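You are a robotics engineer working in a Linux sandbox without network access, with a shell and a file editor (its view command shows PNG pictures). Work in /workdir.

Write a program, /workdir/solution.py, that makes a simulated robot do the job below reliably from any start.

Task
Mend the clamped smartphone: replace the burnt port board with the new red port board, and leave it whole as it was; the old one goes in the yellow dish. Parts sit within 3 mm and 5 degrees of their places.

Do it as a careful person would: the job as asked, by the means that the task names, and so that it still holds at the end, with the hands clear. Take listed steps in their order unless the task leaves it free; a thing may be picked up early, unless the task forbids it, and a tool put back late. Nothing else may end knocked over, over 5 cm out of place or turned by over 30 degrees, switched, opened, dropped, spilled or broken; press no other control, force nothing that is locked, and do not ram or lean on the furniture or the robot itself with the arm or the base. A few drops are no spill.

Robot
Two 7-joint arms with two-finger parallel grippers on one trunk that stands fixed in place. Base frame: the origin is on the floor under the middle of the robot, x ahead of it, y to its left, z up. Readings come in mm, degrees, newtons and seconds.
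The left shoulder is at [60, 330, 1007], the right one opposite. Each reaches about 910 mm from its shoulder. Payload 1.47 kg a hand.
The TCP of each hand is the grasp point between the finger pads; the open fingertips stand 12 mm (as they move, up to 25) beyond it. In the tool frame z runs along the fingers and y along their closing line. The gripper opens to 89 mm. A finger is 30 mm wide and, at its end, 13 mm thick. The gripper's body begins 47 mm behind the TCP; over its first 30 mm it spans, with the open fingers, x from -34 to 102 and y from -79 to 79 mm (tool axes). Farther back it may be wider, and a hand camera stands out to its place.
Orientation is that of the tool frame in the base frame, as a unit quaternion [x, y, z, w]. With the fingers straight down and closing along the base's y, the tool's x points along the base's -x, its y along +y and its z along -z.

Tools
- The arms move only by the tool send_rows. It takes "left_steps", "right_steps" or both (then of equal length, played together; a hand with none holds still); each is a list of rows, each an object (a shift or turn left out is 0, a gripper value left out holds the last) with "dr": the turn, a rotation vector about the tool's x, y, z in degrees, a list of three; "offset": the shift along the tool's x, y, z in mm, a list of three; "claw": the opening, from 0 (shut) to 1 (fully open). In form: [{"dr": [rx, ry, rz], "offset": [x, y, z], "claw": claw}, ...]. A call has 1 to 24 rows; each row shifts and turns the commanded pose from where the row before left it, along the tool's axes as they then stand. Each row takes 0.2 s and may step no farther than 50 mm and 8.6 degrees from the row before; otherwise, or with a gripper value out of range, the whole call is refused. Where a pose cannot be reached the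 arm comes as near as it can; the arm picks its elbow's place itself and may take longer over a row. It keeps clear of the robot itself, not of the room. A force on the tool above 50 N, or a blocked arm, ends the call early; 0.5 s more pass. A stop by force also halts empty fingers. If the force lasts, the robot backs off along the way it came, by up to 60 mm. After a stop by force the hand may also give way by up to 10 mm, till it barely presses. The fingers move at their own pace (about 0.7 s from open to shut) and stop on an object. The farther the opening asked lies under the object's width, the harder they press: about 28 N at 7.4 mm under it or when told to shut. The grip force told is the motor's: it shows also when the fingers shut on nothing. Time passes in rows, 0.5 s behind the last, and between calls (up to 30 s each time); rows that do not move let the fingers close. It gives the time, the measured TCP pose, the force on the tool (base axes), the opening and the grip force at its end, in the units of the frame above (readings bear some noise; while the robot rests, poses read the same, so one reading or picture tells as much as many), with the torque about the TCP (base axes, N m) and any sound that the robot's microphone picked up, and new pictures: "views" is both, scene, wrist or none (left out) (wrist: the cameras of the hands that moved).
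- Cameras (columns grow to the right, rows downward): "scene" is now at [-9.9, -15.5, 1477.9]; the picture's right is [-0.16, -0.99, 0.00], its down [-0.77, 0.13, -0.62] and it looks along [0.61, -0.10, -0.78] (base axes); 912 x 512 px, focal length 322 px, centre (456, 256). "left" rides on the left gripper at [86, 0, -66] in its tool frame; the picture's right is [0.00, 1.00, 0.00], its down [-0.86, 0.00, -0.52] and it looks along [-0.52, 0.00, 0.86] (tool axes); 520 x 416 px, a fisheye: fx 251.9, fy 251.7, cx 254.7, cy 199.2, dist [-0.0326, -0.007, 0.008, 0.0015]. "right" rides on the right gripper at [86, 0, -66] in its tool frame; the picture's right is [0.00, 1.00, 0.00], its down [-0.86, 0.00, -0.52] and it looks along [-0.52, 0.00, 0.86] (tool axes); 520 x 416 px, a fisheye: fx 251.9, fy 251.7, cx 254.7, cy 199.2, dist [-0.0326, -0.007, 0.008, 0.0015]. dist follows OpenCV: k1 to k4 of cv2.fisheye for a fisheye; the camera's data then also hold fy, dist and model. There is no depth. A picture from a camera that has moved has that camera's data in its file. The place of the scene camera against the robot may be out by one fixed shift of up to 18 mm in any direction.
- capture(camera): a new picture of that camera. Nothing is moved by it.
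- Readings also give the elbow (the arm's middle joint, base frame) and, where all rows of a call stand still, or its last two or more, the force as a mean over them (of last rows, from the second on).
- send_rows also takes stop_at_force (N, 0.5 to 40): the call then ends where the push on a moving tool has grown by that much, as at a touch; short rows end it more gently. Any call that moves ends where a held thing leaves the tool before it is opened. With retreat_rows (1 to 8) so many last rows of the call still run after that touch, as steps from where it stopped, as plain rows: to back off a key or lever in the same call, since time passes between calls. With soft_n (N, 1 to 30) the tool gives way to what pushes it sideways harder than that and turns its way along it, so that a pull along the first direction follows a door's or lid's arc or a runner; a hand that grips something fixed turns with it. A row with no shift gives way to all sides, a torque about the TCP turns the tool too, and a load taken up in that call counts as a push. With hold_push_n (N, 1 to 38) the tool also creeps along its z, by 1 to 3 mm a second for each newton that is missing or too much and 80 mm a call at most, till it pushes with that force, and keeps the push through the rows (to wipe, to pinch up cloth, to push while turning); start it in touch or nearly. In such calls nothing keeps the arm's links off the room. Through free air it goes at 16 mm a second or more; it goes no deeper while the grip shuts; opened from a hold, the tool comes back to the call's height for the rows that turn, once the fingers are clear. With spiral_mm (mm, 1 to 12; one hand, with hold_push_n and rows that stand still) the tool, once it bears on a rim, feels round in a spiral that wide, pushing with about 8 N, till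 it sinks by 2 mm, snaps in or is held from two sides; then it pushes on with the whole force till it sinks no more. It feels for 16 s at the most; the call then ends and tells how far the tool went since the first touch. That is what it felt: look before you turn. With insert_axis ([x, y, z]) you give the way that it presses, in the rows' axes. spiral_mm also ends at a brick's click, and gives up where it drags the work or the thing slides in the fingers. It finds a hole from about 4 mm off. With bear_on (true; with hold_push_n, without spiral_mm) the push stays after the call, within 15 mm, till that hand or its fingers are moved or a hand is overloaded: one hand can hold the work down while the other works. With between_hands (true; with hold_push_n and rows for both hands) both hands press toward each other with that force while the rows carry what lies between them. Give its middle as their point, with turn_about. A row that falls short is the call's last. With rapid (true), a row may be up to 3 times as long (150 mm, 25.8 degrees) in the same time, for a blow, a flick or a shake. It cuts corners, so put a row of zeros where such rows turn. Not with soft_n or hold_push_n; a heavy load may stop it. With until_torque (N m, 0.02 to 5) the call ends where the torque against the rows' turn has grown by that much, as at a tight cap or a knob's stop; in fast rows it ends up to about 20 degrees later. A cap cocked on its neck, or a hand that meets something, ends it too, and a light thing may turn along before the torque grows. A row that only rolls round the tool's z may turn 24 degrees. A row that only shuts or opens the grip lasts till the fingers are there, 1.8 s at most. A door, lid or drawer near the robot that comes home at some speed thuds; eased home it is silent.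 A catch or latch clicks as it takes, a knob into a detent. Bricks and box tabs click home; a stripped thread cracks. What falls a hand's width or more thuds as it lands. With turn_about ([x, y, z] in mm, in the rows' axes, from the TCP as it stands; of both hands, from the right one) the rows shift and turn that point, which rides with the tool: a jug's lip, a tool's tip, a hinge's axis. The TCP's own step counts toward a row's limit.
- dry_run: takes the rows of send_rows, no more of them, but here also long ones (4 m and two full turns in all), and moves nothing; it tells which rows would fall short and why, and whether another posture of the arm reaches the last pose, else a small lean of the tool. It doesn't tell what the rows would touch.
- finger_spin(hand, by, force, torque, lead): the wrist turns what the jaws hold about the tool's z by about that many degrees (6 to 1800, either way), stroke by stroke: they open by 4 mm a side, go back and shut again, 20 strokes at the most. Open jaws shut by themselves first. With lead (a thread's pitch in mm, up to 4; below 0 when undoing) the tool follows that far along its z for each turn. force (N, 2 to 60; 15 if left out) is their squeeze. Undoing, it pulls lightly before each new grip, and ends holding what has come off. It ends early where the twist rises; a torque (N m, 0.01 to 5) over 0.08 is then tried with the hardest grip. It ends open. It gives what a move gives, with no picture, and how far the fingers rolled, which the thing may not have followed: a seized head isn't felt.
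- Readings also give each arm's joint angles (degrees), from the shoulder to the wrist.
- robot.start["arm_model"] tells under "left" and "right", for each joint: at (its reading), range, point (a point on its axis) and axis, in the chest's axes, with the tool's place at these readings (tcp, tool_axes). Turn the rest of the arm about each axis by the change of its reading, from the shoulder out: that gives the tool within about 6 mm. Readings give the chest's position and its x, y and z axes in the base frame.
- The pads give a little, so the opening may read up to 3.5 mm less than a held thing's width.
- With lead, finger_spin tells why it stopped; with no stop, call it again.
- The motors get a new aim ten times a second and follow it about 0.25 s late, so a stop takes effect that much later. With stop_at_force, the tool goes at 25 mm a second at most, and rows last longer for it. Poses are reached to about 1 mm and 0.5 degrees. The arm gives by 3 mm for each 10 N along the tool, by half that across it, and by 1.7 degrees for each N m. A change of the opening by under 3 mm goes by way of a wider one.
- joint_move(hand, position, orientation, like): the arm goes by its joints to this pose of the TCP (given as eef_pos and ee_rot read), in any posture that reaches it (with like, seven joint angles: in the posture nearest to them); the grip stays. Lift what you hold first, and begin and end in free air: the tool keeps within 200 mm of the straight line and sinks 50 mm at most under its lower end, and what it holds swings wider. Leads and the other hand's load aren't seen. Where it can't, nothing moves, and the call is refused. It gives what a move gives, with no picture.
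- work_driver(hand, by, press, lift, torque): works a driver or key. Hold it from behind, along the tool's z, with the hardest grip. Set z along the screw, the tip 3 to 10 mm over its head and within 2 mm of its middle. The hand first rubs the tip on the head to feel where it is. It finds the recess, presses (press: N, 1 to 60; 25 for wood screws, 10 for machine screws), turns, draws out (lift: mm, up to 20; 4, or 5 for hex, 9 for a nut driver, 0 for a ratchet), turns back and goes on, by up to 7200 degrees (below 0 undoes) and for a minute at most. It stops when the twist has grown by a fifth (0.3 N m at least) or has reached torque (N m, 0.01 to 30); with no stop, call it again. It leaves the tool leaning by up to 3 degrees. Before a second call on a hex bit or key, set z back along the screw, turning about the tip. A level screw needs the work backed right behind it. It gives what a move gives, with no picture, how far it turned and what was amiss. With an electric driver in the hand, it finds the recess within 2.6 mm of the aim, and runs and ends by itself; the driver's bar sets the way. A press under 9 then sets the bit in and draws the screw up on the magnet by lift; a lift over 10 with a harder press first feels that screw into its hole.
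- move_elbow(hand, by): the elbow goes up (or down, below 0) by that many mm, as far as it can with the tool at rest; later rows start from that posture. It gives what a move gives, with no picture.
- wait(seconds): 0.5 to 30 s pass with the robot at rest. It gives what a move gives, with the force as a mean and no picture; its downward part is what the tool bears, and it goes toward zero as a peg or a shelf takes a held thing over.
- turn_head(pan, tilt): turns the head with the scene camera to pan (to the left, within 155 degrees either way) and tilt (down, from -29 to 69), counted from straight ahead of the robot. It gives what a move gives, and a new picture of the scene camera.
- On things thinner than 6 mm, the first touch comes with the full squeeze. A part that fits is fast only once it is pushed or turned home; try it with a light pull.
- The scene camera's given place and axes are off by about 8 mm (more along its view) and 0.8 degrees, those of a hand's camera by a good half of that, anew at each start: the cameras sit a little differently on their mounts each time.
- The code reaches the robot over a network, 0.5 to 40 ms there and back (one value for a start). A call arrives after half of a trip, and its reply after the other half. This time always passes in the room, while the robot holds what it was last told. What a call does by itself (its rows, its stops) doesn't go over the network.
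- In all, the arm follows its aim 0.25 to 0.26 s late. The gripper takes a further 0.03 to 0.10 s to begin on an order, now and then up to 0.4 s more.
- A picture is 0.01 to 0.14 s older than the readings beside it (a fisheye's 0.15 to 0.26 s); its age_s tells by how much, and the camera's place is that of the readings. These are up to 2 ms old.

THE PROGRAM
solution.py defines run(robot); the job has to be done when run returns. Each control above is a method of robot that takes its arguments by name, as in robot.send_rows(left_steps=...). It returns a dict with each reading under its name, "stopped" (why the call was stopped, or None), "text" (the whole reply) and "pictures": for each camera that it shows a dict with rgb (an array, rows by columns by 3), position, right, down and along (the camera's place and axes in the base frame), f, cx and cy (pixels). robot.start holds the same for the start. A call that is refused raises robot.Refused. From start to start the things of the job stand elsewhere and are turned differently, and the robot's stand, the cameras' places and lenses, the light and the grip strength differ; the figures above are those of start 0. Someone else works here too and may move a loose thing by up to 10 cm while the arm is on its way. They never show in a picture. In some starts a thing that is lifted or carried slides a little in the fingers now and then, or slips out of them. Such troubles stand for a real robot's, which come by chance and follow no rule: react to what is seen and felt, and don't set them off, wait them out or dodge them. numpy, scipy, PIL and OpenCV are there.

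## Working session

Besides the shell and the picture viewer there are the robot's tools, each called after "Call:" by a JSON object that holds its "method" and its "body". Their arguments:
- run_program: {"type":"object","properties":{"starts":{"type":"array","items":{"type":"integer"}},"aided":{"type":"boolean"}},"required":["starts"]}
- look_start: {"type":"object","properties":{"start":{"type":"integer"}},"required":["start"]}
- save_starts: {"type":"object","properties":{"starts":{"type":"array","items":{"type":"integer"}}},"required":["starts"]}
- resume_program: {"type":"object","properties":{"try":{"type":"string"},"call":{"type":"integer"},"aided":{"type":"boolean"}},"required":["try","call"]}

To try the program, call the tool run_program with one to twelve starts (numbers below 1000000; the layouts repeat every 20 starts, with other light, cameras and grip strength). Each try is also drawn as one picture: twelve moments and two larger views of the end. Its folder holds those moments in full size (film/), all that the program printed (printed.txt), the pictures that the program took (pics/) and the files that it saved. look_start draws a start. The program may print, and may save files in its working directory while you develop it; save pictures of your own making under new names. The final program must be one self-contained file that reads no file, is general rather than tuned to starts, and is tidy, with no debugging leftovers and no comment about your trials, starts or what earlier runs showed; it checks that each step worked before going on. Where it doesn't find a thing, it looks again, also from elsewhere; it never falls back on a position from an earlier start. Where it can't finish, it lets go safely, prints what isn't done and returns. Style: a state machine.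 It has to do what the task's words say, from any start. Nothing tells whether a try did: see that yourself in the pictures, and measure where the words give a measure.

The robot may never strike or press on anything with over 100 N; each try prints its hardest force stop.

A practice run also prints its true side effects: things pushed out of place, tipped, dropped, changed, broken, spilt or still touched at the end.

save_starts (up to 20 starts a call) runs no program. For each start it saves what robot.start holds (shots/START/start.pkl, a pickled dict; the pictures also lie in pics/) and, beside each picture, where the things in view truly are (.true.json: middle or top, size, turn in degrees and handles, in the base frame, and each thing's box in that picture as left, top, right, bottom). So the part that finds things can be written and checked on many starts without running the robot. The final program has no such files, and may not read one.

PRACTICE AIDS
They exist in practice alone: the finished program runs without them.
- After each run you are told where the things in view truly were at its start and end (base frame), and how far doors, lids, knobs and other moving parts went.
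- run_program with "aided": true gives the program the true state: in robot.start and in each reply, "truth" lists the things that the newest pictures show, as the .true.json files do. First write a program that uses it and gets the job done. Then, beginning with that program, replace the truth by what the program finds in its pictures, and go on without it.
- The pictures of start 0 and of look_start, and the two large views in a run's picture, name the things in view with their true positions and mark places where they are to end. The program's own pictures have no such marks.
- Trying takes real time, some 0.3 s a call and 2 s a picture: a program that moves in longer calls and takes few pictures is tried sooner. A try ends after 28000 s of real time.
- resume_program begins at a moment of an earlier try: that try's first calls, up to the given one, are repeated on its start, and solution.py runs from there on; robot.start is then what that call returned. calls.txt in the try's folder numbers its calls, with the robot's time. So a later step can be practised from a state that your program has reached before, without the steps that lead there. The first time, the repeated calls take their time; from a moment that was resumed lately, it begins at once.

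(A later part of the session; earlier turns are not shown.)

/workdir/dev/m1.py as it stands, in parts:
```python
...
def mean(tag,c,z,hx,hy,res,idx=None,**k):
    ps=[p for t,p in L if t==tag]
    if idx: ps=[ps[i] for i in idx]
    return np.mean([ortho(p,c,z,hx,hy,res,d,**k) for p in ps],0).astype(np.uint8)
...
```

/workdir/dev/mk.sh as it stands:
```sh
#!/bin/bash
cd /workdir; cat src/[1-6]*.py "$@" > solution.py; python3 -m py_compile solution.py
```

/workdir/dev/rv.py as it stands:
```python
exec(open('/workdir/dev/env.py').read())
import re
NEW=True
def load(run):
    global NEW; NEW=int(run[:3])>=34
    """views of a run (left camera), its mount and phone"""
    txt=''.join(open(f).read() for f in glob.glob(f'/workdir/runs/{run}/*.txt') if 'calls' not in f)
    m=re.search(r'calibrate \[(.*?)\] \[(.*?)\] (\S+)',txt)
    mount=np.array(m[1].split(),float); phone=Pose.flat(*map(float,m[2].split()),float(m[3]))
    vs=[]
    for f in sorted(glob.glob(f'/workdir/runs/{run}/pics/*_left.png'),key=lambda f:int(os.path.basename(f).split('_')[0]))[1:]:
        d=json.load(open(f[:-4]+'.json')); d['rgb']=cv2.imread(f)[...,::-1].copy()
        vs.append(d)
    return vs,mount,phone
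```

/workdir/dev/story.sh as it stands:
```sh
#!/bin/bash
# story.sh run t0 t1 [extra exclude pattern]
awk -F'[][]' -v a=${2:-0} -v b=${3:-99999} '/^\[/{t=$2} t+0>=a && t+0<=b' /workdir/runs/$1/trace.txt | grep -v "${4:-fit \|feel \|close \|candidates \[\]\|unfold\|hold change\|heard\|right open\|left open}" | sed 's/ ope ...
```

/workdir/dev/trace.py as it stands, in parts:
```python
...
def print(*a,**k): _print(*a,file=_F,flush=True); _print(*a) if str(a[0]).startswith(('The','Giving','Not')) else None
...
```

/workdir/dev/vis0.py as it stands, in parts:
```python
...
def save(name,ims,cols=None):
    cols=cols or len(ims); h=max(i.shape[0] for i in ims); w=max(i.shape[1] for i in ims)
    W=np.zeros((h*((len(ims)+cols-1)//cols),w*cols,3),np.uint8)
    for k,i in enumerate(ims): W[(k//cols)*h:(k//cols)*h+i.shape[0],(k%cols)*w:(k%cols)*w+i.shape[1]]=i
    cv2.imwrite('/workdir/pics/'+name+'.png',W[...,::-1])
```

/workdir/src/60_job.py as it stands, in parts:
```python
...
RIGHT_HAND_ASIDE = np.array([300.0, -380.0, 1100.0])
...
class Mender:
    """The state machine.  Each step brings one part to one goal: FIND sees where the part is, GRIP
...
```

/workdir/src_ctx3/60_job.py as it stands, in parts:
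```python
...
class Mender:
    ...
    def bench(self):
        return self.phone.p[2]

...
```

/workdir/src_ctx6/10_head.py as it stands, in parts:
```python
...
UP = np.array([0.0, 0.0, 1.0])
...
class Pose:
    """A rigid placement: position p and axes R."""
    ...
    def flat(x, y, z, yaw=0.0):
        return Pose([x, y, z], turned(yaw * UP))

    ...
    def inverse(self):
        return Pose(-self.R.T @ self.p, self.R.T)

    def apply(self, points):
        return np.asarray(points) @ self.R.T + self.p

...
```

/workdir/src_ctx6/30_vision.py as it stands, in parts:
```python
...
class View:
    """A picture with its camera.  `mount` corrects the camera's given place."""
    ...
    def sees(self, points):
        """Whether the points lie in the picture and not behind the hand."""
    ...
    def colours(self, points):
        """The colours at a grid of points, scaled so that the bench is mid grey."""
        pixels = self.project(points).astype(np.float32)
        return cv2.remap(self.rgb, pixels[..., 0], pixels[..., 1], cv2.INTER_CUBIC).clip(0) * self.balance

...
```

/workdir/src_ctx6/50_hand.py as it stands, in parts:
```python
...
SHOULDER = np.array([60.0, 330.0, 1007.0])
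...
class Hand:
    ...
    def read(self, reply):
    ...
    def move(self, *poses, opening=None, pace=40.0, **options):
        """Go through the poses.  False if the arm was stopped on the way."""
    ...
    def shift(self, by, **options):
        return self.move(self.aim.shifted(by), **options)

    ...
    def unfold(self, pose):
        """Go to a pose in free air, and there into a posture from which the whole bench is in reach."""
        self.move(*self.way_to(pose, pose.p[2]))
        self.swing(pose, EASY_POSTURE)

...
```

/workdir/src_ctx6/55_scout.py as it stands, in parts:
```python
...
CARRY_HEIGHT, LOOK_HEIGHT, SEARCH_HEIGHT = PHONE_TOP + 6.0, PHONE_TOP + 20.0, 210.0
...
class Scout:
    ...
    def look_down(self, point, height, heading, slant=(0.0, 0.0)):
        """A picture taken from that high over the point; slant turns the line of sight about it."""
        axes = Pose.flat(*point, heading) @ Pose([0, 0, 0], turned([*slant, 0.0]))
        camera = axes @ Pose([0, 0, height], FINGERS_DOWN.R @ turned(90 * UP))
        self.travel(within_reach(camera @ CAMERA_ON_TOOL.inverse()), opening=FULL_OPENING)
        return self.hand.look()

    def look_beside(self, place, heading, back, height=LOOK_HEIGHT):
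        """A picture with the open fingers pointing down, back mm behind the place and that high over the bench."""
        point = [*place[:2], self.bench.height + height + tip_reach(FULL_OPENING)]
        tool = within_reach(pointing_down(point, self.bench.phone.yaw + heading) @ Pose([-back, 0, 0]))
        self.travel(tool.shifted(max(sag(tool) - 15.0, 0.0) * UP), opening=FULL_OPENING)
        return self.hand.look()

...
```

```bash
cd /workdir; ls runs/037_start2; head -c 1500 runs/037_start2/calls.txt; echo; cat runs/037_start2/printed.txt | head -30; grep -l "wall" runs/*/printed.txt runs/*/*.txt | sort -u | head
```

```text
calls.txt
film
film.png
pics
printed.txt
solution.py
trace.txt
1 3.0 s send_rows
2 6.1 s send_rows
3 7.0 s joint_move
4 8.5 s send_rows
5 9.4 s send_rows
6 11.6 s send_rows
7 12.6 s send_rows
8 13.7 s send_rows
9 14.7 s send_rows
10 16.7 s send_rows
11 17.6 s send_rows
12 20.7 s send_rows
13 21.6 s send_rows
14 22.6 s send_rows
15 25.7 s send_rows
16 26.6 s send_rows
17 27.7 s send_rows
18 28.7 s send_rows
19 31.1 s send_rows
20 34.0 s send_rows
21 35.3 s send_rows
22 37.5 s send_rows
23 38.4 s send_rows
24 40.8 s send_rows
25 41.7 s send_rows
26 50.5 s send_rows
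27 51.5 s send_rows
28 52.4 s send_rows
29 53.6 s send_rows
30 54.6 s send_rows
31 57.6 s send_rows
32 58.5 s send_rows
33 59.8 s send_rows
34 60.7 s send_rows
35 62.1 s send_rows
36 62.8 s send_rows
37 63.7 s send_rows
38 65.7 s send_rows
39 66.8 s send_rows
40 67.6 s send_rows
41 68.5 s send_rows
42 70.2 s send_rows
43 73.4 s send_rows
44 75.3 s send_rows
45 78.9 s send_rows
46 81.4 s send_rows
47 82.3 s send_rows
48 83.2 s send_rows
49 84.2 s send_rows
50 85.3 s send_rows
51 86.2 s send_rows
52 87.5 s send_rows
53 88.4 s send_rows
54 90.6 s send_rows
55 92.5 s send_rows
56 95.2 s joint_move
57 97.2 s send_rows
58 98.1 s send_rows
59 99.3 s send_rows
60 100.3 s send_rows
61 101.7 s send_rows
62 102.4 s send_rows
63 103.3 s send_rows
64 105.2 s send_rows
65 106.3 s send_rows
66 107.0 s send_rows
67 107.9 s send_rows
68 108.6 s send_rows
69 109.3 s send_rows
70 110.1 s send_rows
71 110.8 s send_rows
72 111.5 s send_rows
73 112.5 s send_rows
74 113.6 s send_rows
75 114.6 s send_r
The speaker left the fingers.
The phone is mended and the burnt board lies in the dish.
```

View /workdir/runs/037_start2/film.png

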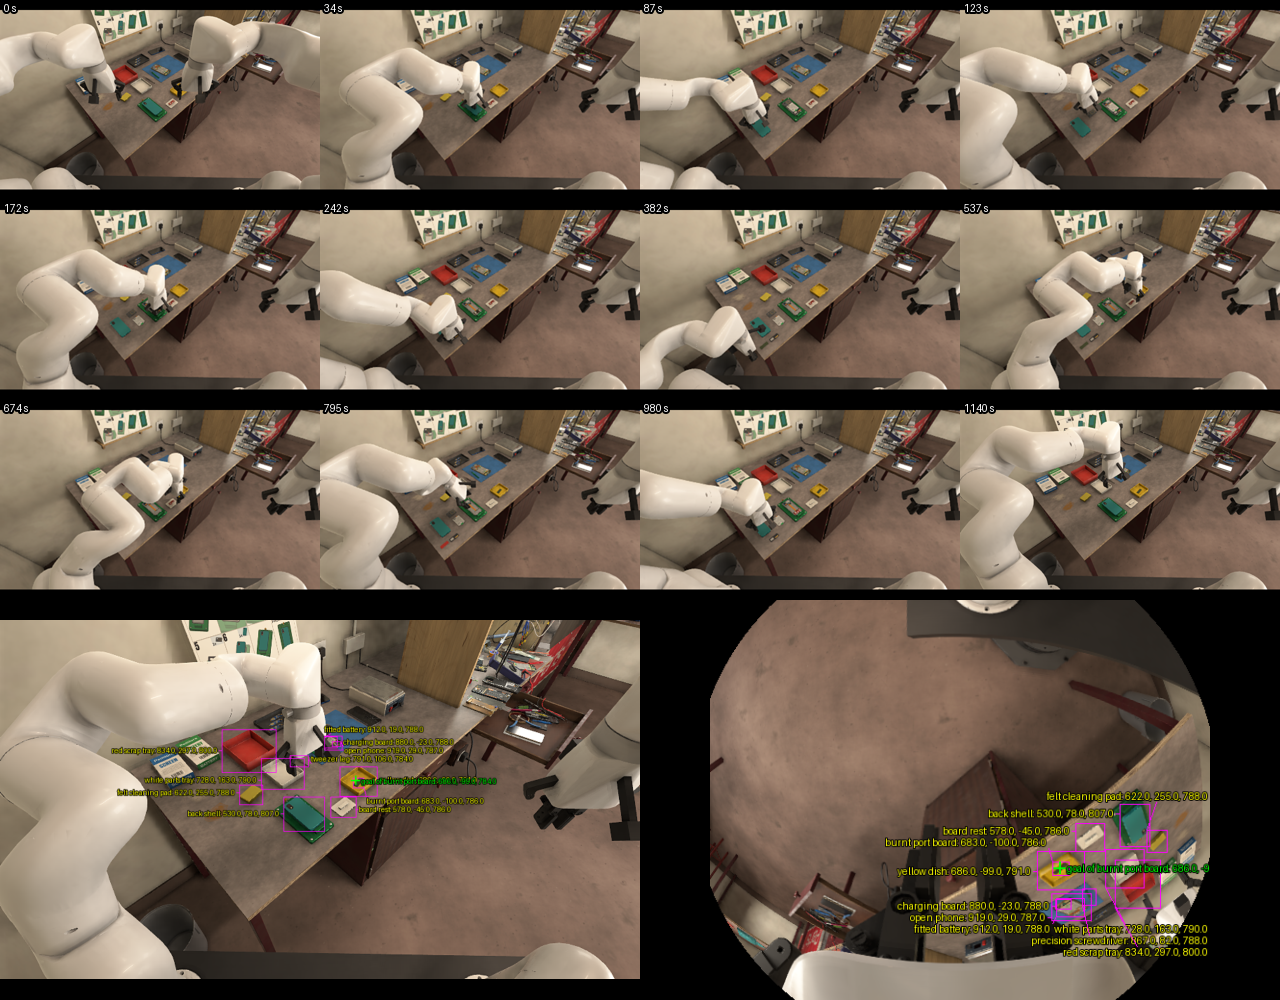

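```bash
cd /workdir; grep -n "STOP\|unfold" runs/037_start2/trace.txt | cut -c1-170 | head -40; echo; grep -n "STOP\|unfold" runs/037_start9/trace.txt | cut -c1-170 | head -40; python3 - <<'EOF'
import pickle
s=pickle.load(open('/workdir/shots/2/start.pkl','rb'))
print(s.keys()); print(s['arm_model']['left'])
EOF
```

```text
1:[7]    unfold [57.1, 19.2, -31.5, 91.6, 10.2, 72.2, -111.1]
24:[95]    unfold [56.6, 19.8, -34.0, 91.2, 11.4, 72.7, -114.5]
62:[172]    STOP stopped in row 3 (left hand): the held thing left the tool; the commanded pose is now the measured one f [-0.4  0.2 -0.3] w 42.1
150:[384]    STOP stopped in row 7 (left hand): the arm was blocked; the commanded pose is now the measured one f [ 0.1 -0.3 -0.4] w 88.7
151:[388]    STOP stopped in row 3 (left hand): the arm was blocked (forearm on something outside); the commanded pose is now th f [-0.5 -0.6  0.2] w 88.7
152:[391]    unfold [54.5, 19.3, -31.4, 91.4, 10.6, 72.5, -113.6]
163:[462]    unfold [57.7, 20.1, -35.5, 91.2, 12.1, 72.8, -114.7]
180:[546]    unfold [55.7, 19.5, -33.0, 91.3, 11.2, 72.7, -114.1]
258:[764]    STOP stopped in row 4 (left hand): the arm was blocked (forearm on something outside); the commanded pose is now th f [ 0.4  0.2 -1.5] w 88.6
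259:[770]    unfold [57.8, 19.8, -35.5, 91.6, 12.1, 72.4, -114.7]
269:[854]    unfold [56.6, 19.4, -33.8, 91.8, 11.1, 72.2, -114.0]
343:[1017]    unfold [54.1, 18.9, -30.8, 91.7, 10.2, 72.1, -113.5]

1:[8]    unfold [58.1, 19.5, -34.7, 92.0, 11.2, 72.0, -113.4]
21:[102]    unfold [57.0, 19.5, -34.5, 91.8, 11.4, 72.2, -114.4]
254:[752]    STOP stopped in row 5 (left hand): the arm was blocked (forearm on something outside); the commanded pose is now th f [0.  0.  0.3] w 88.9
255:[756]    unfold [56.5, 19.8, -34.0, 91.2, 11.5, 72.8, -114.3]
265:[837]    unfold [57.5, 19.9, -35.4, 91.4, 12.1, 72.6, -114.7]
336:[990]    unfold [56.0, 19.4, -33.3, 91.6, 11.1, 72.4, -114.1]
dict_keys(['stopped', 'text', 'time_s', 'left_eef_pos', 'left_ee_rot', 'left_ft_force', 'left_wrist_torque', 'left_grip_width', 'left_grasp_force', 'left_joint angles', 'left_elbow', 'right_eef_pos', 'right_ee_rot', 'right_ft_force', 'right_wrist_torque', 'right_grip_width', 'right_grasp_force', 'right_joint angles', 'right_elbow', 'chest position', 'chest axes', 'head pan, tilt', 'pictures', 'arm_model'])
{'at': [46.77, -30.27, -25.63, 129.24, -12.83, 78.82, -153.19], 'range': [[-175.0, 175.0], [-116.0, 118.0], [-175.0, 175.0], [-3.0, 181.0], [-175.0, 175.0], [-95.0, 178.0], [-175.0, 175.0]], 'point': [[60.0, 330.0, 0.0], [60.0, 330.0, 0.0], [-41.2, 437.6, 253.1], [3.4, 423.4, 276.9], [324.1, 280.7, 284.5], [324.1, 280.7, 284.5], [391.9, 246.4, 187.4]], 'axis': [[0.0, 0.0, -1.0], [0.7286, 0.685, 0.0], [0.3453, -0.3673, -0.8637], [0.401, 0.8897, -0.218], [-0.8756, 0.4423, 0.1944], [0.4508, 0.8926, -0.0003], [0.0006, 0.0, 1.0]], 'slides': [False, False, False, False, False, False, False], 'tcp': [391.8, 246.4, 37.6], 'tool_axes': [[-1.0, -0.0003, 0.0006], [-0.0003, 1.0, 0.0], [-0.0006, 0.0, -1.0]]}
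```

View /workdir/shots/2/pics/000_scene.png

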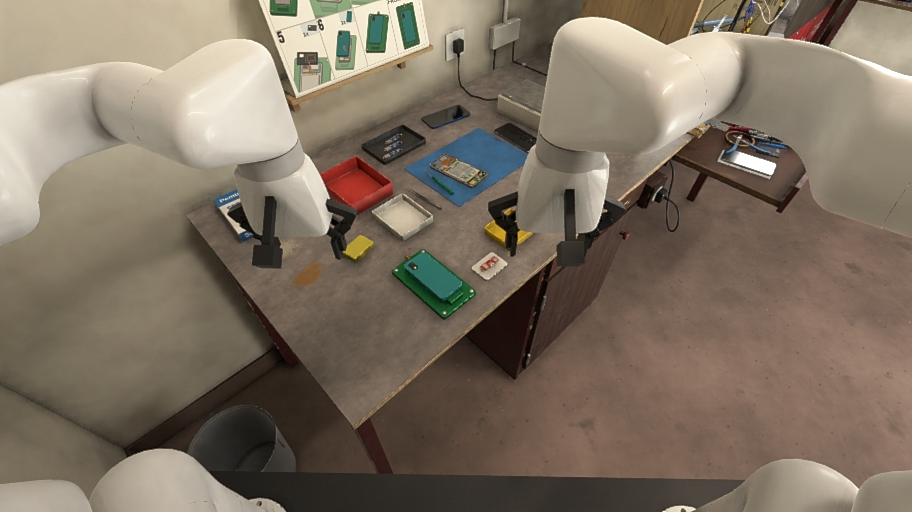

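```bash
cd /workdir; dev/story.sh 037_start2 370 395 'xxx' | head -30; dev/story.sh 037_start2 740 772 'xxx' | head; dev/story.sh 037_start9 735 758 'xxx' | head;  grep -l "blocked" runs/*/trace.txt runs/*/printed.txt; python3 - <<'EOF'
import pickle,numpy as np,json
from PIL import Image
s=pickle.load(open('/workdir/shots/2/start.pkl','rb'))
p=s['pictures']['scene']
def ray(u,v):
    return np.array(p['right'])*(u-p['cx'])/p['f']+np.array(p['down'])*(v-p['cy'])/p['f']+np.array(p['along'])
def hit(u,v,z):
    r=ray(u,v); o=np.array(p['position']); return o+r*(z-o[2])/r[2]
R=np.array([[.7071,-.7071],[.7071,.7071]]); ph=np.array([530,78.])
for n,u,v,z in [('corner skirt top',125,448,90),('skirt top',275,350,90),('skirt foot',283,364,0),('skirt foot',165,447,0),('bench FL',357,428,780),('bench BL',187,213,780),('bench back',500,68,780)]:
    h=hit(u,v,z); print(n,h.round(),(R@(h[:2]-ph)).round())
print('shoulder',R@(np.array([60,330])-ph))
im=Image.open('/workdir/shots/2/pics/000_scene.png').crop((0,300,330,512)).resize((990,636),Image.LANCZOS); im=Image.eval(im,lambda v:min(255,int(v*1.8))); im.save('/tmp/c.png')
EOF
```

```text
[371] fit sight_dish DISH 1 3 (234.4,-14.9,0.0;-179.8) s0.72 v1.00 pic 48
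[378] fit inspect OLD_BOARD 1 4 (-256.7,-75.1,-0.5;-0.1) s0.00 v0.00 pic 49
[378] candidates [] pic 49
[384] STOP stopped in row 7 (left hand): the arm was blocked f [ 0.1 -0.3 -0.4] w 88.7
[388] STOP stopped in row 3 (left hand): the arm was blocked (forearm on something outside); the commanded pose is now th f [-0.5 
[391] unfold [54.5, 19.3, -31.4, 91.4, 10.6, 72.5, -113.6]
[394] candidates [] pic 50
[752] TRUE red [-257. -74. 22.] 0 179
[754] TRUE red [-255. -73. 7.] 0 179
[754] feel park 2.0 True tips [-252.15 -72.57 -0.26] part (-256.1,-72.8,0.1;0.3 t0.2) w 16.8
[756] TRUE red [-255. -73. 2.] 1 180
[756] PARK red -> FIND (-256.1,-72.8,0.1;0.3 t0.2) 
[756] FLIPPED red 89 (-256.1,-72.8,0.1;0.3 t0.2)
[759] fit inspect NEW_BOARD 1 4 (-256.1,-72.8,0.1;0.3) s0.00 v0.00 pic 90
[759] candidates [] pic 90
[764] STOP stopped in row 4 (left hand): the arm was blocked (forearm on something outside); the commanded pose is now th f [ 0.4 
[770] unfold [57.8, 19.8, -35.5, 91.6, 12.1, 72.4, -114.7]
[736] TRUE red [-252. -74. 20.] 1 179
[739] TRUE red [-252. -74. 5.] 1 179
[739] feel park 2.0 True tips [-247.92 -73.91 -0.27] part (-251.5,-74.2,0.2;0.4 t0.3) w 17.2
[740] TRUE red [-252. -74. 2.] 1 180
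[741] PARK red -> FIND (-251.5,-74.2,0.2;0.4 t0.3) 
[741] FLIPPED red 90 (-251.5,-74.2,0.2;0.4 t0.3)
[744] fit inspect NEW_BOARD 1 4 (-251.5,-74.2,0.2;0.4) s0.00 v0.00 pic 91
[744] candidates [] pic 91
[752] STOP stopped in row 5 (left hand): the arm was blocked (forearm on something outside); the commanded pose is now th f [0. 0.
[756] unfold [56.5, 19.8, -34.0, 91.2, 11.5, 72.8, -114.3]
runs/037_start0/trace.txt
runs/037_start2/trace.txt
runs/037_start9/trace.txt
runs/023_start0/printed.txt
corner skirt top [ 379. 1050.   90.] [-794.  580.]
skirt top [726. 680.  90.] [-287.  564.]
skirt foot [715. 675.   0.] [-291.  553.]
skirt foot [409. 985.   0.] [-727.  556.]
bench FL [225. 167. 780.] [-279. -152.]
bench BL [726. 667. 780.] [-278.  555.]
bench back [1499. -133.  780.] [834. 536.]
shoulder [-510.5262 -154.1478]
```

View /tmp/c.png

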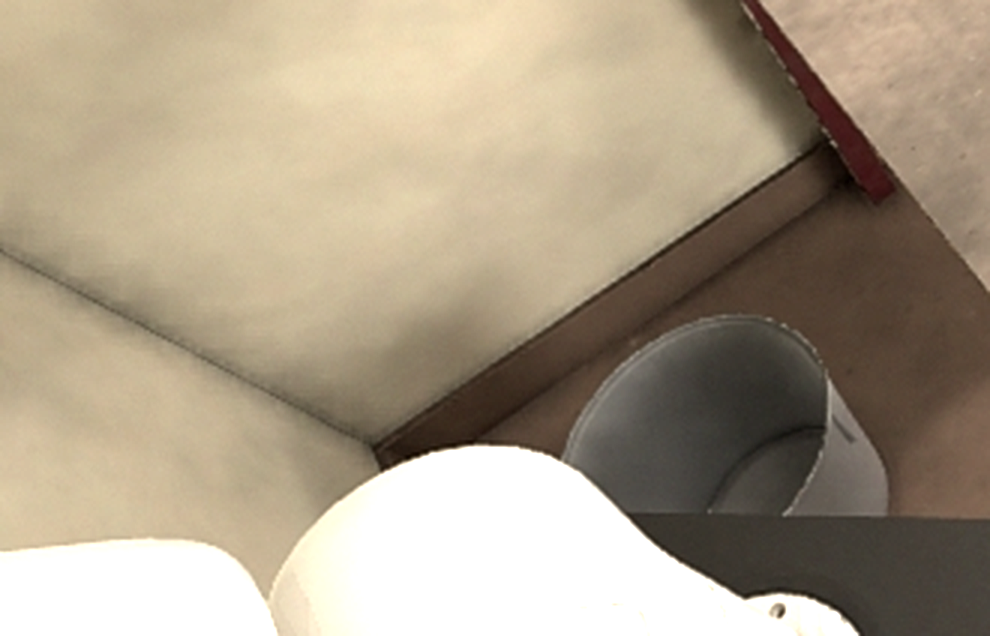

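```bash
cd /workdir; python3 - <<'EOF'
import json,numpy as np,glob,re,pickle
R=np.array([[.7071,-.7071],[.7071,.7071]])
for k in range(20):
    t=json.load(open(f'shots/{k}/pics/000_scene.true.json'))
    t=t if isinstance(t,list) else t.get('things',t)
    sh=[x for x in t if 'shell' in x['name']]
    s=pickle.load(open(f'shots/{k}/start.pkl','rb'))
    q=s['left_joint angles']
    if sh:
        ph=np.array(sh[0]['centre'][:2]); print(k,ph,sh[0].get('yaw'),'shoulder',(R@(np.array([60,330])-ph)).round(),'start q',q[:2],'out',round(293*np.sin(np.radians(-q[1]))*np.cos(np.radians(q[0]-45))))
rows=[]
for f in glob.glob('runs/03[0-7]*/trace.txt'):
    for l in open(f):
        m=re.search(r'\(([-\d.]+),([-\d.]+).* q \[ *([-\d.]+) +([-\d.]+)\]',l)
        if m:
            x,y,a,b=map(float,m.groups()); rows.append((round(293*np.sin(np.radians(-b))*np.cos(np.radians(a-45))),a,b,x,y,f[5:17],l[:45]))
rows.sort(reverse=True)
for r in rows[:14]: print(r)
print(len(rows))
EOF
cat dev/m15.py; cat dev/env.py
```

```text
0 [495.  43.] -45.0 shoulder [-511. -105.] start q [94.2, -23.2] out 75
1 [601. 149.] -45.0 shoulder [-511. -255.] start q [65.3, -36.6] out 164
2 [530.  78.] -45.0 shoulder [-511. -154.] start q [46.8, -30.3] out 148
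3 [530. 148.] -45.0 shoulder [-461. -204.] start q [87.2, -47.1] out 159
4 [601. 149.] -45.0 shoulder [-511. -255.] start q [47.6, -35.6] out 170
5 [495.  43.] -45.0 shoulder [-511. -105.] start q [91.1, -40.1] out 131
6 [495.  42.] -45.0 shoulder [-511. -104.] start q [70.9, -29.9] out 131
7 [495. 113.] -45.0 shoulder [-461. -154.] start q [95.6, -44.5] out 130
8 [495. 113.] -45.0 shoulder [-461. -154.] start q [92.7, -47.7] out 146
9 [530.  78.] -45.0 shoulder [-511. -154.] start q [94.3, -36.1] out 113
10 [495. 113.] -45.0 shoulder [-461. -154.] start q [92.4, -38.1] out 122
11 [566. 113.] -45.0 shoulder [-511. -204.] start q [46.4, -28.2] out 138
12 [530.  78.] -45.0 shoulder [-511. -154.] start q [70.3, -30.9] out 136
13 [530. 149.] -45.0 shoulder [-460. -204.] start q [65.3, -31.7] out 144
14 [495.  42.] -45.0 shoulder [-511. -104.] start q [70.9, -29.7] out 131
15 [566. 113.] -45.0 shoulder [-511. -204.] start q [30.5, -23.9] out 115
16 [495. 113.] -45.0 shoulder [-461. -154.] start q [46.0, -33.6] out 162
17 [460.  78.] -45.0 shoulder [-461. -105.] start q [57.2, -23.5] out 114
18 [566. 113.] -45.0 shoulder [-511. -204.] start q [45.9, -28.4] out 139
19 [460.  78.] -45.0 shoulder [-461. -105.] start q [72.5, -24.9] out 109
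(196, 48.0, -42.0, -250.3, -72.8, '037_start13/', '[542] FIND burnt port board -> RESCUE (-250.3')
(192, 44.0, -41.0, -251.7, -73.5, '037_start13/', '[614] FIND red port board -> NEXT (-251.7,-73')
(186, 75.0, -47.0, -212.2, 30.5, '033_start108', '[96] FIND back shell -> NEXT (-212.2,30.5,0.0')
(184, 74.0, -46.0, -212.1, 30.7, '033_start107', '[89] FIND back shell -> NEXT (-212.1,30.7,0.0')
(183, 75.0, -46.0, -212.1, 29.7, '033_start110', '[92] FIND back shell -> NEXT (-212.1,29.7,0.0')
(175, 31.0, -38.0, -252.4, -72.6, '037_start13/', '[294] FIND burnt port board -> NEXT (-252.4,-')
(172, 69.0, -40.0, -255.5, -74.8, '037_start2/t', '[701] FIND red port board -> NEXT (-255.5,-74')
(172, 66.0, -39.0, -258.2, -74.9, '037_start2/t', '[627] FIND burnt port board -> RESCUE (-258.2')
(172, 32.0, -37.0, -250.8, -73.6, '037_start13/', '[784] FIND red port board -> RESCUE (-250.8,-')
(172, 32.0, -37.0, -251.1, -72.9, '037_start13/', '[853] FIND red port board -> NEXT (-251.1,-72')
(172, 32.0, -37.0, -251.9, -72.3, '037_start13/', '[866] FIND red port board -> GRIP (-251.9,-72')
(165, 74.0, -40.0, -211.0, 30.5, '033_start103', '[95] FIND back shell -> NEXT (-211.0,30.5,0.0')
(163, 70.0, -38.0, -250.7, -73.5, '037_start9/t', '[614] FIND burnt port board -> RESCUE (-250.7')
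(158, 54.0, -33.0, -252.2, -73.2, '037_start0/t', '[670] FIND red port board -> NEXT (-252.2,-73')
547
# rectified top views: m15.py run pic:x:y:z ...
exec(open('/workdir/dev/rv.py').read())
ims=[];cache={}
for a in sys.argv[1:]:
    if ':' not in a: vs,mount,phone=load(a); continue
    k,x,y,z=a.split(':'); v=View(vs[int(k)-(1 if vs and NEW else 2)],89,mount)
    t=np.arange(-45,45,0.25); X,Y=np.meshgrid(t,-t)
    im=v.colours(phone.apply(np.stack([X+float(x),Y+float(y),0*X+float(z)],-1))).copy()
    for s in range(-40,41,10): 
        q=int((s+45)*4); im[:6,q]=255; im[q,:6]=255
    ims.append(im)
save('m15',ims,4)
import glob,pickle,json,sys,os
_src=''.join(open(f).read() for f in sorted(glob.glob('/workdir/src/[1-4]*.py')))
exec(compile(_src,'src','exec'))
U=np.array([.70711,.70711,0]); V=np.array([.70711,-.70711,0])
np.set_printoptions(precision=2,suppress=True,linewidth=200)
def save(name,ims,cols=None):
    cols=cols or len(ims); h=max(i.shape[0] for i in ims); w=max(i.shape[1] for i in ims)
    W=np.zeros((h*((len(ims)+cols-1)//cols),w*cols,3),np.uint8)
    for k,i in enumerate(ims): W[(k//cols)*h:(k//cols)*h+i.shape[0],(k%cols)*w:(k%cols)*w+i.shape[1]]=np.clip(i,0,255)
    cv2.imwrite('/workdir/pics/'+name+'.png',W[...,::-1])
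def overlay(view,shape,pose,size=460,pad=12,text=None):
    e=find_edges(view,shape,pose,0.8)
    px=view.project(pose.apply(shape.points)); lo=px.min(0)-pad; hi=px.max(0)+pad
    s=size/max(hi-lo); M=np.array([[s,0,-lo[0]*s],[0,s,-lo[1]*s]])
    im=cv2.warpAffine(view.data['rgb'],M,tuple(int(v) for v in (hi-lo)*s),flags=cv2.INTER_CUBIC)
    for q in px: cv2.circle(im,tuple(int(v*16) for v in (q-lo)*s),16,(0,120,255),-1,cv2.LINE_AA,4)
    m=e.misses(pose)
    for q,k in zip(e.pixels,m): cv2.circle(im,tuple(int(v*16) for v in (q-lo)*s),20,(0,255,0) if abs(k)<.7 else (255,0,255),-1,cv2.LINE_AA,4)
    if text: cv2.putText(im,text,(3,14),0,0.45,(255,255,0),1)
    return im
def fp(p): 
    r=np.degrees(Rotation.from_matrix(p.levelled().R.T@p.R).as_rotvec())
    return f'{p.p} yaw {p.yaw:.2f}'+(f' tilt {r[:2]}' if p.tilt>0.01 else '')
```

```bash
cd /workdir; cat > dev/x6.py <<'EOF'


def run(robot):
    np.set_printoptions(precision=0,suppress=True,linewidth=200)
    m=Mender(robot); hand=m.hand; sc=m.scout
    t=[x for x in robot.start['truth'] if 'shell' in x['name']][0]
    m.bench.phone=Pose.flat(*t['centre'][:2],780.3,-45); ph=m.bench.phone
    m.helper.move(Pose(RIGHT_HAND_ASIDE, m.helper.aim.R))
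    hand.look=lambda:None
    def log(tag):
        e=(np.array(hand.reply['left_elbow'])-SHOULDER)@ph.R; q=hand.joints
        print(tag,'tool',(hand.pose.p-SHOULDER)@ph.R,'elbow',e,'q',np.round(q),'out',round(293*np.sin(np.radians(-q[1]))*np.cos(np.radians(q[0]-45))),hand.reply['stopped'] or '')
    hand.unfold(sc.station); log('station')
    S=ph.inverse().apply(SHOULDER)
    for x,y in ((340,135),(300,185),(250,135),(300,80),(250,185)):
        p=ph.apply([S[0]+x,S[1]+y,0])
        hand.unfold(sc.station)
        sc.look_beside(ph.p,-90,0)
        sc.look_beside(p,-90,75); log(f'{x},{y} beside75')
        sc.look_beside(p,-90,0); log(f'{x},{y} beside0')
        for k in range(3):
            hand.shift(20*UP); hand.shift(-20*UP)
        log('   wiggled')
        hand.read(robot.move_elbow(hand='left',by=200)); log('   elbow up')
        for k in range(3):
            hand.shift(20*UP); hand.shift(-20*UP)
        log('   wiggled')
        sc.look_beside(p,-90,75); log('   beside75')
        sc.look_beside(ph.p,-90,0); log('   phone')
        sc.look_beside(p,-90,0); log('   beside0')
        if x>=300:
            sc.look_down(p,SEARCH_HEIGHT,ph.yaw-45); log('   overview')
EOF
dev/mk.sh dev/x6.py
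```

```text
(no output)
```

Call:
{"method": "run_program", "body": {"starts": [17], "aided": true}}

```text
start 17: the program ran to its end; ended at 135 s after 114 calls; force stops 0; side effects: none; picture: runs/038_start17/film.png
truly, at the start (base frame, mm): red port board middle [511.0, -30.0, 794.0], turned -40.0 degrees; back shell middle [460.0, 78.0, 807.0], turned -45.0 degrees; yellow dish top [615.0, -99.0, 784.0], turned -45.0 degrees; felt cleaning pad middle [552.0, 255.0, 788.0]; board rest middle [511.0, -30.0, 786.0], turned -40.0 degrees; white parts tray middle [658.0, 163.0, 790.0], turned -45.0 degrees; yellow dish middle [615.0, -99.0, 791.0], turned -45.0 degrees; steel tweezers middle [733.0, 116.0, 784.0], turned 50.0 degrees; tweezer leg middle [720.0, 106.0, 784.0], turned to -0.0 degrees (shut 0.0, open 4.0)
truly, at the end (base frame, mm): red port board middle [511.0, -30.0, 794.0], turned -40.0 degrees; back shell middle [460.0, 78.0, 807.0], turned -45.0 degrees; yellow dish top [615.0, -99.0, 784.0], turned -45.0 degrees; felt cleaning pad middle [552.0, 255.0, 788.0]; white parts tray middle [658.0, 163.0, 790.0], turned -45.0 degrees; board rest middle [511.0, -30.0, 786.0], turned -40.0 degrees; red scrap tray middle [764.0, 297.0, 800.0], turned -45.0 degrees; tweezer leg middle [720.0, 106.0, 784.0], turned to -0.0 degrees (shut 0.0, open 4.0); steel tweezers middle [733.0, 116.0, 784.0], turned 50.0 degrees; spare part box middle [665.0, 552.0, 794.0], turned -48.0 degrees; spare part box middle [757.0, 488.0, 794.0], turned -44.0 degrees
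truly, parts that move: tweezer leg turns from 0 (shut) to 4 (open) degrees: -0 at the start, -0 to -0 on the way, -0 at the end
102.] out 143 
   elbow up tool [ 249.  135. -163.] elbow [-95.  13. 279.] q [  40.  -28.  -25.  163.  -17.   44. -106.] out 136 
   wiggled tool [ 251.  134. -163.] elbow [-92.   7. 284.] q [  38.  -27.  -24.  163.  -15.   43. -107.] out 132 
   beside75 tool [ 250.  211. -163.] elbow [-53.  20. 294.] q [  36.  -18.  -33.  155.  -15.   41. -119.] out 91 
   phone tool [ 462.  105. -164.] elbow [108.  10. 278.] q [  50.   11.  -18.  126.    5.   44. -107.] out -57 
   beside0 tool [ 249.  134. -166.] elbow [-93.  13. 284.] q [  40.  -27.  -26.  164.  -17.   43. -106.] out 134 
300,80 beside75 tool [ 302.  154. -163.] elbow [-41.  40. 293.] q [  54.  -17.  -38.  153.  -16.   41. -106.] out 83 
300,80 beside0 tool [ 300.   80. -165.] elbow [-56.  38. 292.] q [ 57. -21. -29. 159. -16.  41. -93.] out 105 
   wiggled tool [ 299.   80. -164.] elbow [-58.  35. 293.] q [ 56. -22. -28. 159. -15.  41. -94.] out 105 
   elbow up tool [ 299.   80. -164.] elbow [-60.  39. 290.] q [ 56. -22. -28. 159. -15.  41. -94.] out 106 
   wiggled tool [ 301.   81. -164.] elbow [-55.  35. 290.] q [ 56. -21. -28. 158. -15.  41. -94.] out 103 
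   beside75 tool [ 300.  156. -164.] elbow [-39.  37. 292.] q [  54.  -17.  -38.  153.  -16.   41. -106.] out 83 
   phone tool [ 460.  105. -163.] elbow [110.  -6. 276.] q [  62.   12.  -31.  126.    9.   44. -109.] out -58 
   beside0 tool [ 299.   80. -164.] elbow [-59.  42. 289.] q [ 60. -22. -31. 158. -17.  42. -92.] out 106 
   overview tool [ 272.  108. -118.] elbow [-173.   41.  240.] q [ 46. -43. -45. 166.   2.  44. -84.] out 201 
250,185 beside75 tool [ 251.  259. -163.] elbow [-34.  41. 294.] q [  46.  -13.  -48.  149.  -15.   41. -125.] out 68 
250,185 beside0 tool [ 250.  184. -165.] elbow [-80.  31. 288.] q [  43.  -23.  -37.  159.  -21.   42. -111.] out 116 
   wiggled tool [ 250.  185. -164.] elbow [-77.  29. 287.] q [  43.  -23.  -37.  158.  -20.   42. -111.] out 115 
   elbow up tool [ 250.  186. -163.] elbow [-66.  12. 289.] q [  33.  -21.  -26.  158.  -14.   41. -116.] out 103 
   wiggled tool [ 250.  186. -164.] elbow [-67.   9. 291.] q [  33.  -21.  -26.  158.  -14.   41. -116.] out 102 
   beside75 tool [ 249.  259. -164.] elbow [-17.  27. 296.] q [  33.  -11.  -34.  149.  -10.   40. -129.] out 53 
   phone tool [ 459.  105. -165.] elbow [108.  10. 278.] q [  47.   11.  -16.  126.    4.   44. -106.] out -56 
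   beside0 tool [ 250.  185. -165.] elbow [-63.  10. 292.] q [  34.  -21.  -27.  158.  -14.   41. -116.] out 101
```

```bash
cd /workdir; head -26 runs/038_start17/printed.txt | sed 's/  */ /g'; grep -n "FIND back shell" runs/033_start10[78]/trace.txt runs/033_start110/trace.txt runs/032_start17/trace.txt runs/033_start100/trace.txt runs/033_start102/trace.txt| sed 's/  */ /g' | cut -c1-150
```

```text
station tool [546. 124. -16.] elbow [138. -2. 266.] q [ 56. 18. -28. 92. 9. 72. -109.] out -91 
340,135 beside75 tool [ 339. 211. -164.] elbow [ 32. 30. 291.] q [ 49. -2. -36. 141. -2. 40. -121.] out 11 
340,135 beside0 tool [ 339. 137. -164.] elbow [ -0. 27. 295.] q [ 56. -10. -34. 148. -8. 40. -106.] out 48 
 wiggled tool [ 339. 136. -162.] elbow [ 2. 31. 296.] q [ 56. -10. -33. 148. -8. 40. -106.] out 50 
 elbow up tool [ 339. 136. -162.] elbow [ -3. 29. 295.] q [ 56. -10. -33. 148. -8. 40. -106.] out 50 
 wiggled tool [ 341. 135. -163.] elbow [ 1. 30. 298.] q [ 58. -10. -35. 148. -8. 40. -106.] out 47 
 beside75 tool [ 340. 209. -163.] elbow [ 35. 32. 294.] q [ 55. -2. -41. 141. -3. 41. -119.] out 12 
 phone tool [ 463. 104. -166.] elbow [113. -5. 275.] q [ 61. 13. -29. 125. 9. 44. -109.] out -62 
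 beside0 tool [ 340. 136. -163.] elbow [ -3. 33. 296.] q [ 61. -10. -38. 148. -9. 40. -105.] out 49 
 overview tool [ 312. 162. -117.] elbow [-92. 56. 278.] q [ 52. -26. -50. 153. 16. 43. -97.] out 128 
300,185 beside75 tool [ 301. 260. -164.] elbow [ 23. 31. 297.] q [ 44. -3. -40. 142. -3. 40. -128.] out 15 
300,185 beside0 tool [ 301. 187. -164.] elbow [-25. 35. 296.] q [ 51. -13. -38. 150. -13. 40. -112.] out 65 
 wiggled tool [ 300. 186. -165.] elbow [-20. 35. 294.] q [ 50. -13. -38. 151. -12. 40. -112.] out 65 
 elbow up tool [ 300. 186. -165.] elbow [-23. 35. 293.] q [ 50. -13. -38. 151. -12. 40. -112.] out 65 
 wiggled tool [ 299. 187. -165.] elbow [-21. 35. 293.] q [ 49. -13. -37. 151. -12. 40. -113.] out 65 
 beside75 tool [ 300. 262. -165.] elbow [ 24. 34. 295.] q [ 48. -3. -44. 142. -3. 40. -129.] out 13 
 phone tool [ 461. 104. -164.] elbow [108. -9. 274.] q [ 64. 12. -32. 126. 10. 44. -110.] out -60 
 beside0 tool [ 301. 185. -165.] elbow [-23. 35. 295.] q [ 52. -13. -39. 151. -13. 40. -112.] out 65 
 overview tool [ 274. 213. -118.] elbow [-90. 52. 278.] q [ 48. -24. -57. 149. 15. 50. -106.] out 119 
250,135 beside75 tool [ 252. 208. -162.] elbow [-68. 37. 284.] q [ 46. -21. -42. 155. -22. 43. -113.] out 105 
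250,135 beside0 tool [ 249. 135. -164.] elbow [-106. 26. 278.] q [ 46. -29. -33. 163. -22. 44. -102.] out 142 
 wiggled tool [ 249. 135. -163.] elbow [-104. 30. 276.] q [ 46. -29. -32. 163. -22. 45. -102.] out 143 
 elbow up tool [ 249. 135. -163.] elbow [-95. 13. 279.] q [ 40. -28. -25. 163. -17. 44. -106.] out 136 
 wiggled tool [ 251. 134. -163.] elbow [-92. 7. 284.] q [ 38. -27. -24. 163. -15. 43. -107.] out 132 
 beside75 tool [ 250. 211. -163.] elbow [-53. 20. 294.] q [ 36. -18. -33. 155. -15. 41. -119.] out 91 
 phone tool [ 462. 105. -164.] elbow [108. 10. 278.] q [ 50. 11. -18. 126. 5. 44. -107.] out -57 
runs/033_start107/trace.txt:12:[58] FIND back shell -> GRIP (-0.2,0.0,22.6;-0.1) open 0 q [67. 17.]
runs/033_start107/trace.txt:23:[89] FIND back shell -> NEXT (-212.1,30.7,0.0;0.3) pop open 1 q [ 74. -46.]
runs/033_start107/trace.txt:206:[431] FIND back shell -> GRIP (-211.9,30.7,0.0;0.4) open 1 q [ 29. -20.]
runs/033_start107/trace.txt:221:[472] FIND back shell -> PRESS (-0.2,0.0,22.6;0.2) snap open 0 q [58. 15.]
runs/033_start108/trace.txt:13:[67] FIND back shell -> GRIP (-0.2,-0.2,22.6;0.0) open 0 q [69. 17.]
runs/033_start108/trace.txt:24:[96] FIND back shell -> NEXT (-212.2,30.5,0.0;0.4) pop open 1 q [ 75. -47.]
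runs/033_start108/trace.txt:187:[413] FIND back shell -> GRIP (-212.0,30.9,0.0;0.4) open 1 q [ 31. -20.]
runs/033_start108/trace.txt:202:[450] FIND back shell -> PRESS (-0.2,-0.1,22.6;0.0) snap open 0 q [57. 15.]
runs/033_start110/trace.txt:12:[64] FIND back shell -> GRIP (-0.1,-0.3,22.6;-0.2) open 0 q [65. 16.]
runs/033_start110/trace.txt:23:[92] FIND back shell -> NEXT (-212.1,29.7,0.0;0.4) pop open 1 q [ 75. -46.]
runs/033_start110/trace.txt:201:[434] FIND back shell -> GRIP (-212.3,29.6,0.0;0.4) open 1 q [ 29. -20.]
runs/033_start110/trace.txt:216:[478] FIND back shell -> PRESS (-0.1,-0.0,22.6;-0.0) snap open 0 q [58. 15.]
runs/033_start100/trace.txt:12:[57] FIND back shell -> GRIP (-0.2,0.0,22.6;-0.2) open 0 q [66. 22.]
runs/033_start100/trace.txt:23:[84] FIND back shell -> NEXT (-212.3,29.6,0.0;0.3) pop open 1 q [ 86. -38.]
runs/033_start100/trace.txt:182:[387] FIND back shell -> GRIP (-212.4,29.9,0.0;0.2) open 1 q [ 39. -17.]
runs/033_start100/trace.txt:196:[417] FIND back shell -> PRESS (-0.2,0.0,22.6;-0.1) snap open 0 q [26. 19.]
runs/033_start102/trace.txt:12:[59] FIND back shell -> GRIP (-0.3,-0.3,22.6;-0.3) open 0 q [60. 24.]
runs/033_start102/trace.txt:23:[90] FIND back shell -> NEXT (-211.5,30.5,0.0;0.0) pop open 1 q [ 84. -30.]
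runs/033_start102/trace.txt:202:[411] FIND back shell -> GRIP (-211.4,30.3,0.0;0.0) open 1 q [ 33. -11.]
runs/033_start102/trace.txt:217:[448] FIND back shell -> PRESS (-0.2,-0.1,22.6;-0.4) snap open 0 q [55. 23.]grep: runs/032_start17/trace.txt: No such file or directory
```

```bash
cd /workdir; cat dev/rv.py; grep -n "blocked" runs/037_start0/trace.txt | cut -c1-160; cat > dev/m17.py <<'EOF'
# bare maps: m17.py run...
exec(open('/workdir/dev/rv.py').read())
ims=[]
for r in sys.argv[1:]:
    vs,mount,phone=load(r); view=View(vs[7],89,mount)
    across, along = np.meshgrid(np.arange(-330.0, -48.0, 2.0), np.arange(-170.0, 250.0, 2.0))
    pts = phone.apply(np.stack([across, along, 0 * across], -1))
    raw=view.colours(pts)
    picture = np.log(cv2.GaussianBlur(raw, (0, 0), 1.2) + 10)
    picture -= np.median(picture, axis=(0, 1))
    tint, edge = np.ptp(picture, axis=-1), np.hypot(*np.gradient(picture.mean(-1)))
    bare = view.sees(pts) & (tint < 0.2) & (edge < 0.06)
    o=raw.copy(); o[~bare]=o[~bare]*0.5+[120,0,120]
    for im in (raw,o):
        im=im.copy(); im[85,::4]=255; im[::4,15]=255; im[::4,65]=255
        ims.append(cv2.resize(im[::-1],None,fx=1.5,fy=1.5))
save('m17',ims,6)
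EOF
python3 dev/m17.py 037_start0 037_start2 037_start9 037_start13 033_start101 033_start104
```

```text
exec(open('/workdir/dev/env.py').read())
import re
NEW=True
def load(run):
    global NEW; NEW=int(run[:3])>=34
    """views of a run (left camera), its mount and phone"""
    txt=''.join(open(f).read() for f in glob.glob(f'/workdir/runs/{run}/*.txt') if 'calls' not in f)
    m=re.search(r'calibrate \[(.*?)\] \[(.*?)\] (\S+)',txt)
    mount=np.array(m[1].split(),float); phone=Pose.flat(*map(float,m[2].split()),float(m[3]))
    vs=[]
    for f in sorted(glob.glob(f'/workdir/runs/{run}/pics/*_left.png'),key=lambda f:int(os.path.basename(f).split('_')[0]))[1:]:
        d=json.load(open(f[:-4]+'.json')); d['rgb']=cv2.imread(f)[...,::-1].copy()
        vs.append(d)
    return vs,mount,phone
245:[738]    STOP stopped in row 4 (left hand): the arm was blocked (forearm on something outside); the commanded pose is now th f [ 0.9 -0.5  0.4] w 88.8
246:[740]    STOP stopped in row 2 (left hand): the arm was blocked; the commanded pose is now the measured one f [0.  0.6 0.4] w 88.8
248:[746]    STOP stopped in row 12 (left hand): the arm was blocked (forearm on something outside); the commanded pose is now t f [ 0.2 -0.4  0.1] w 88.8
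```

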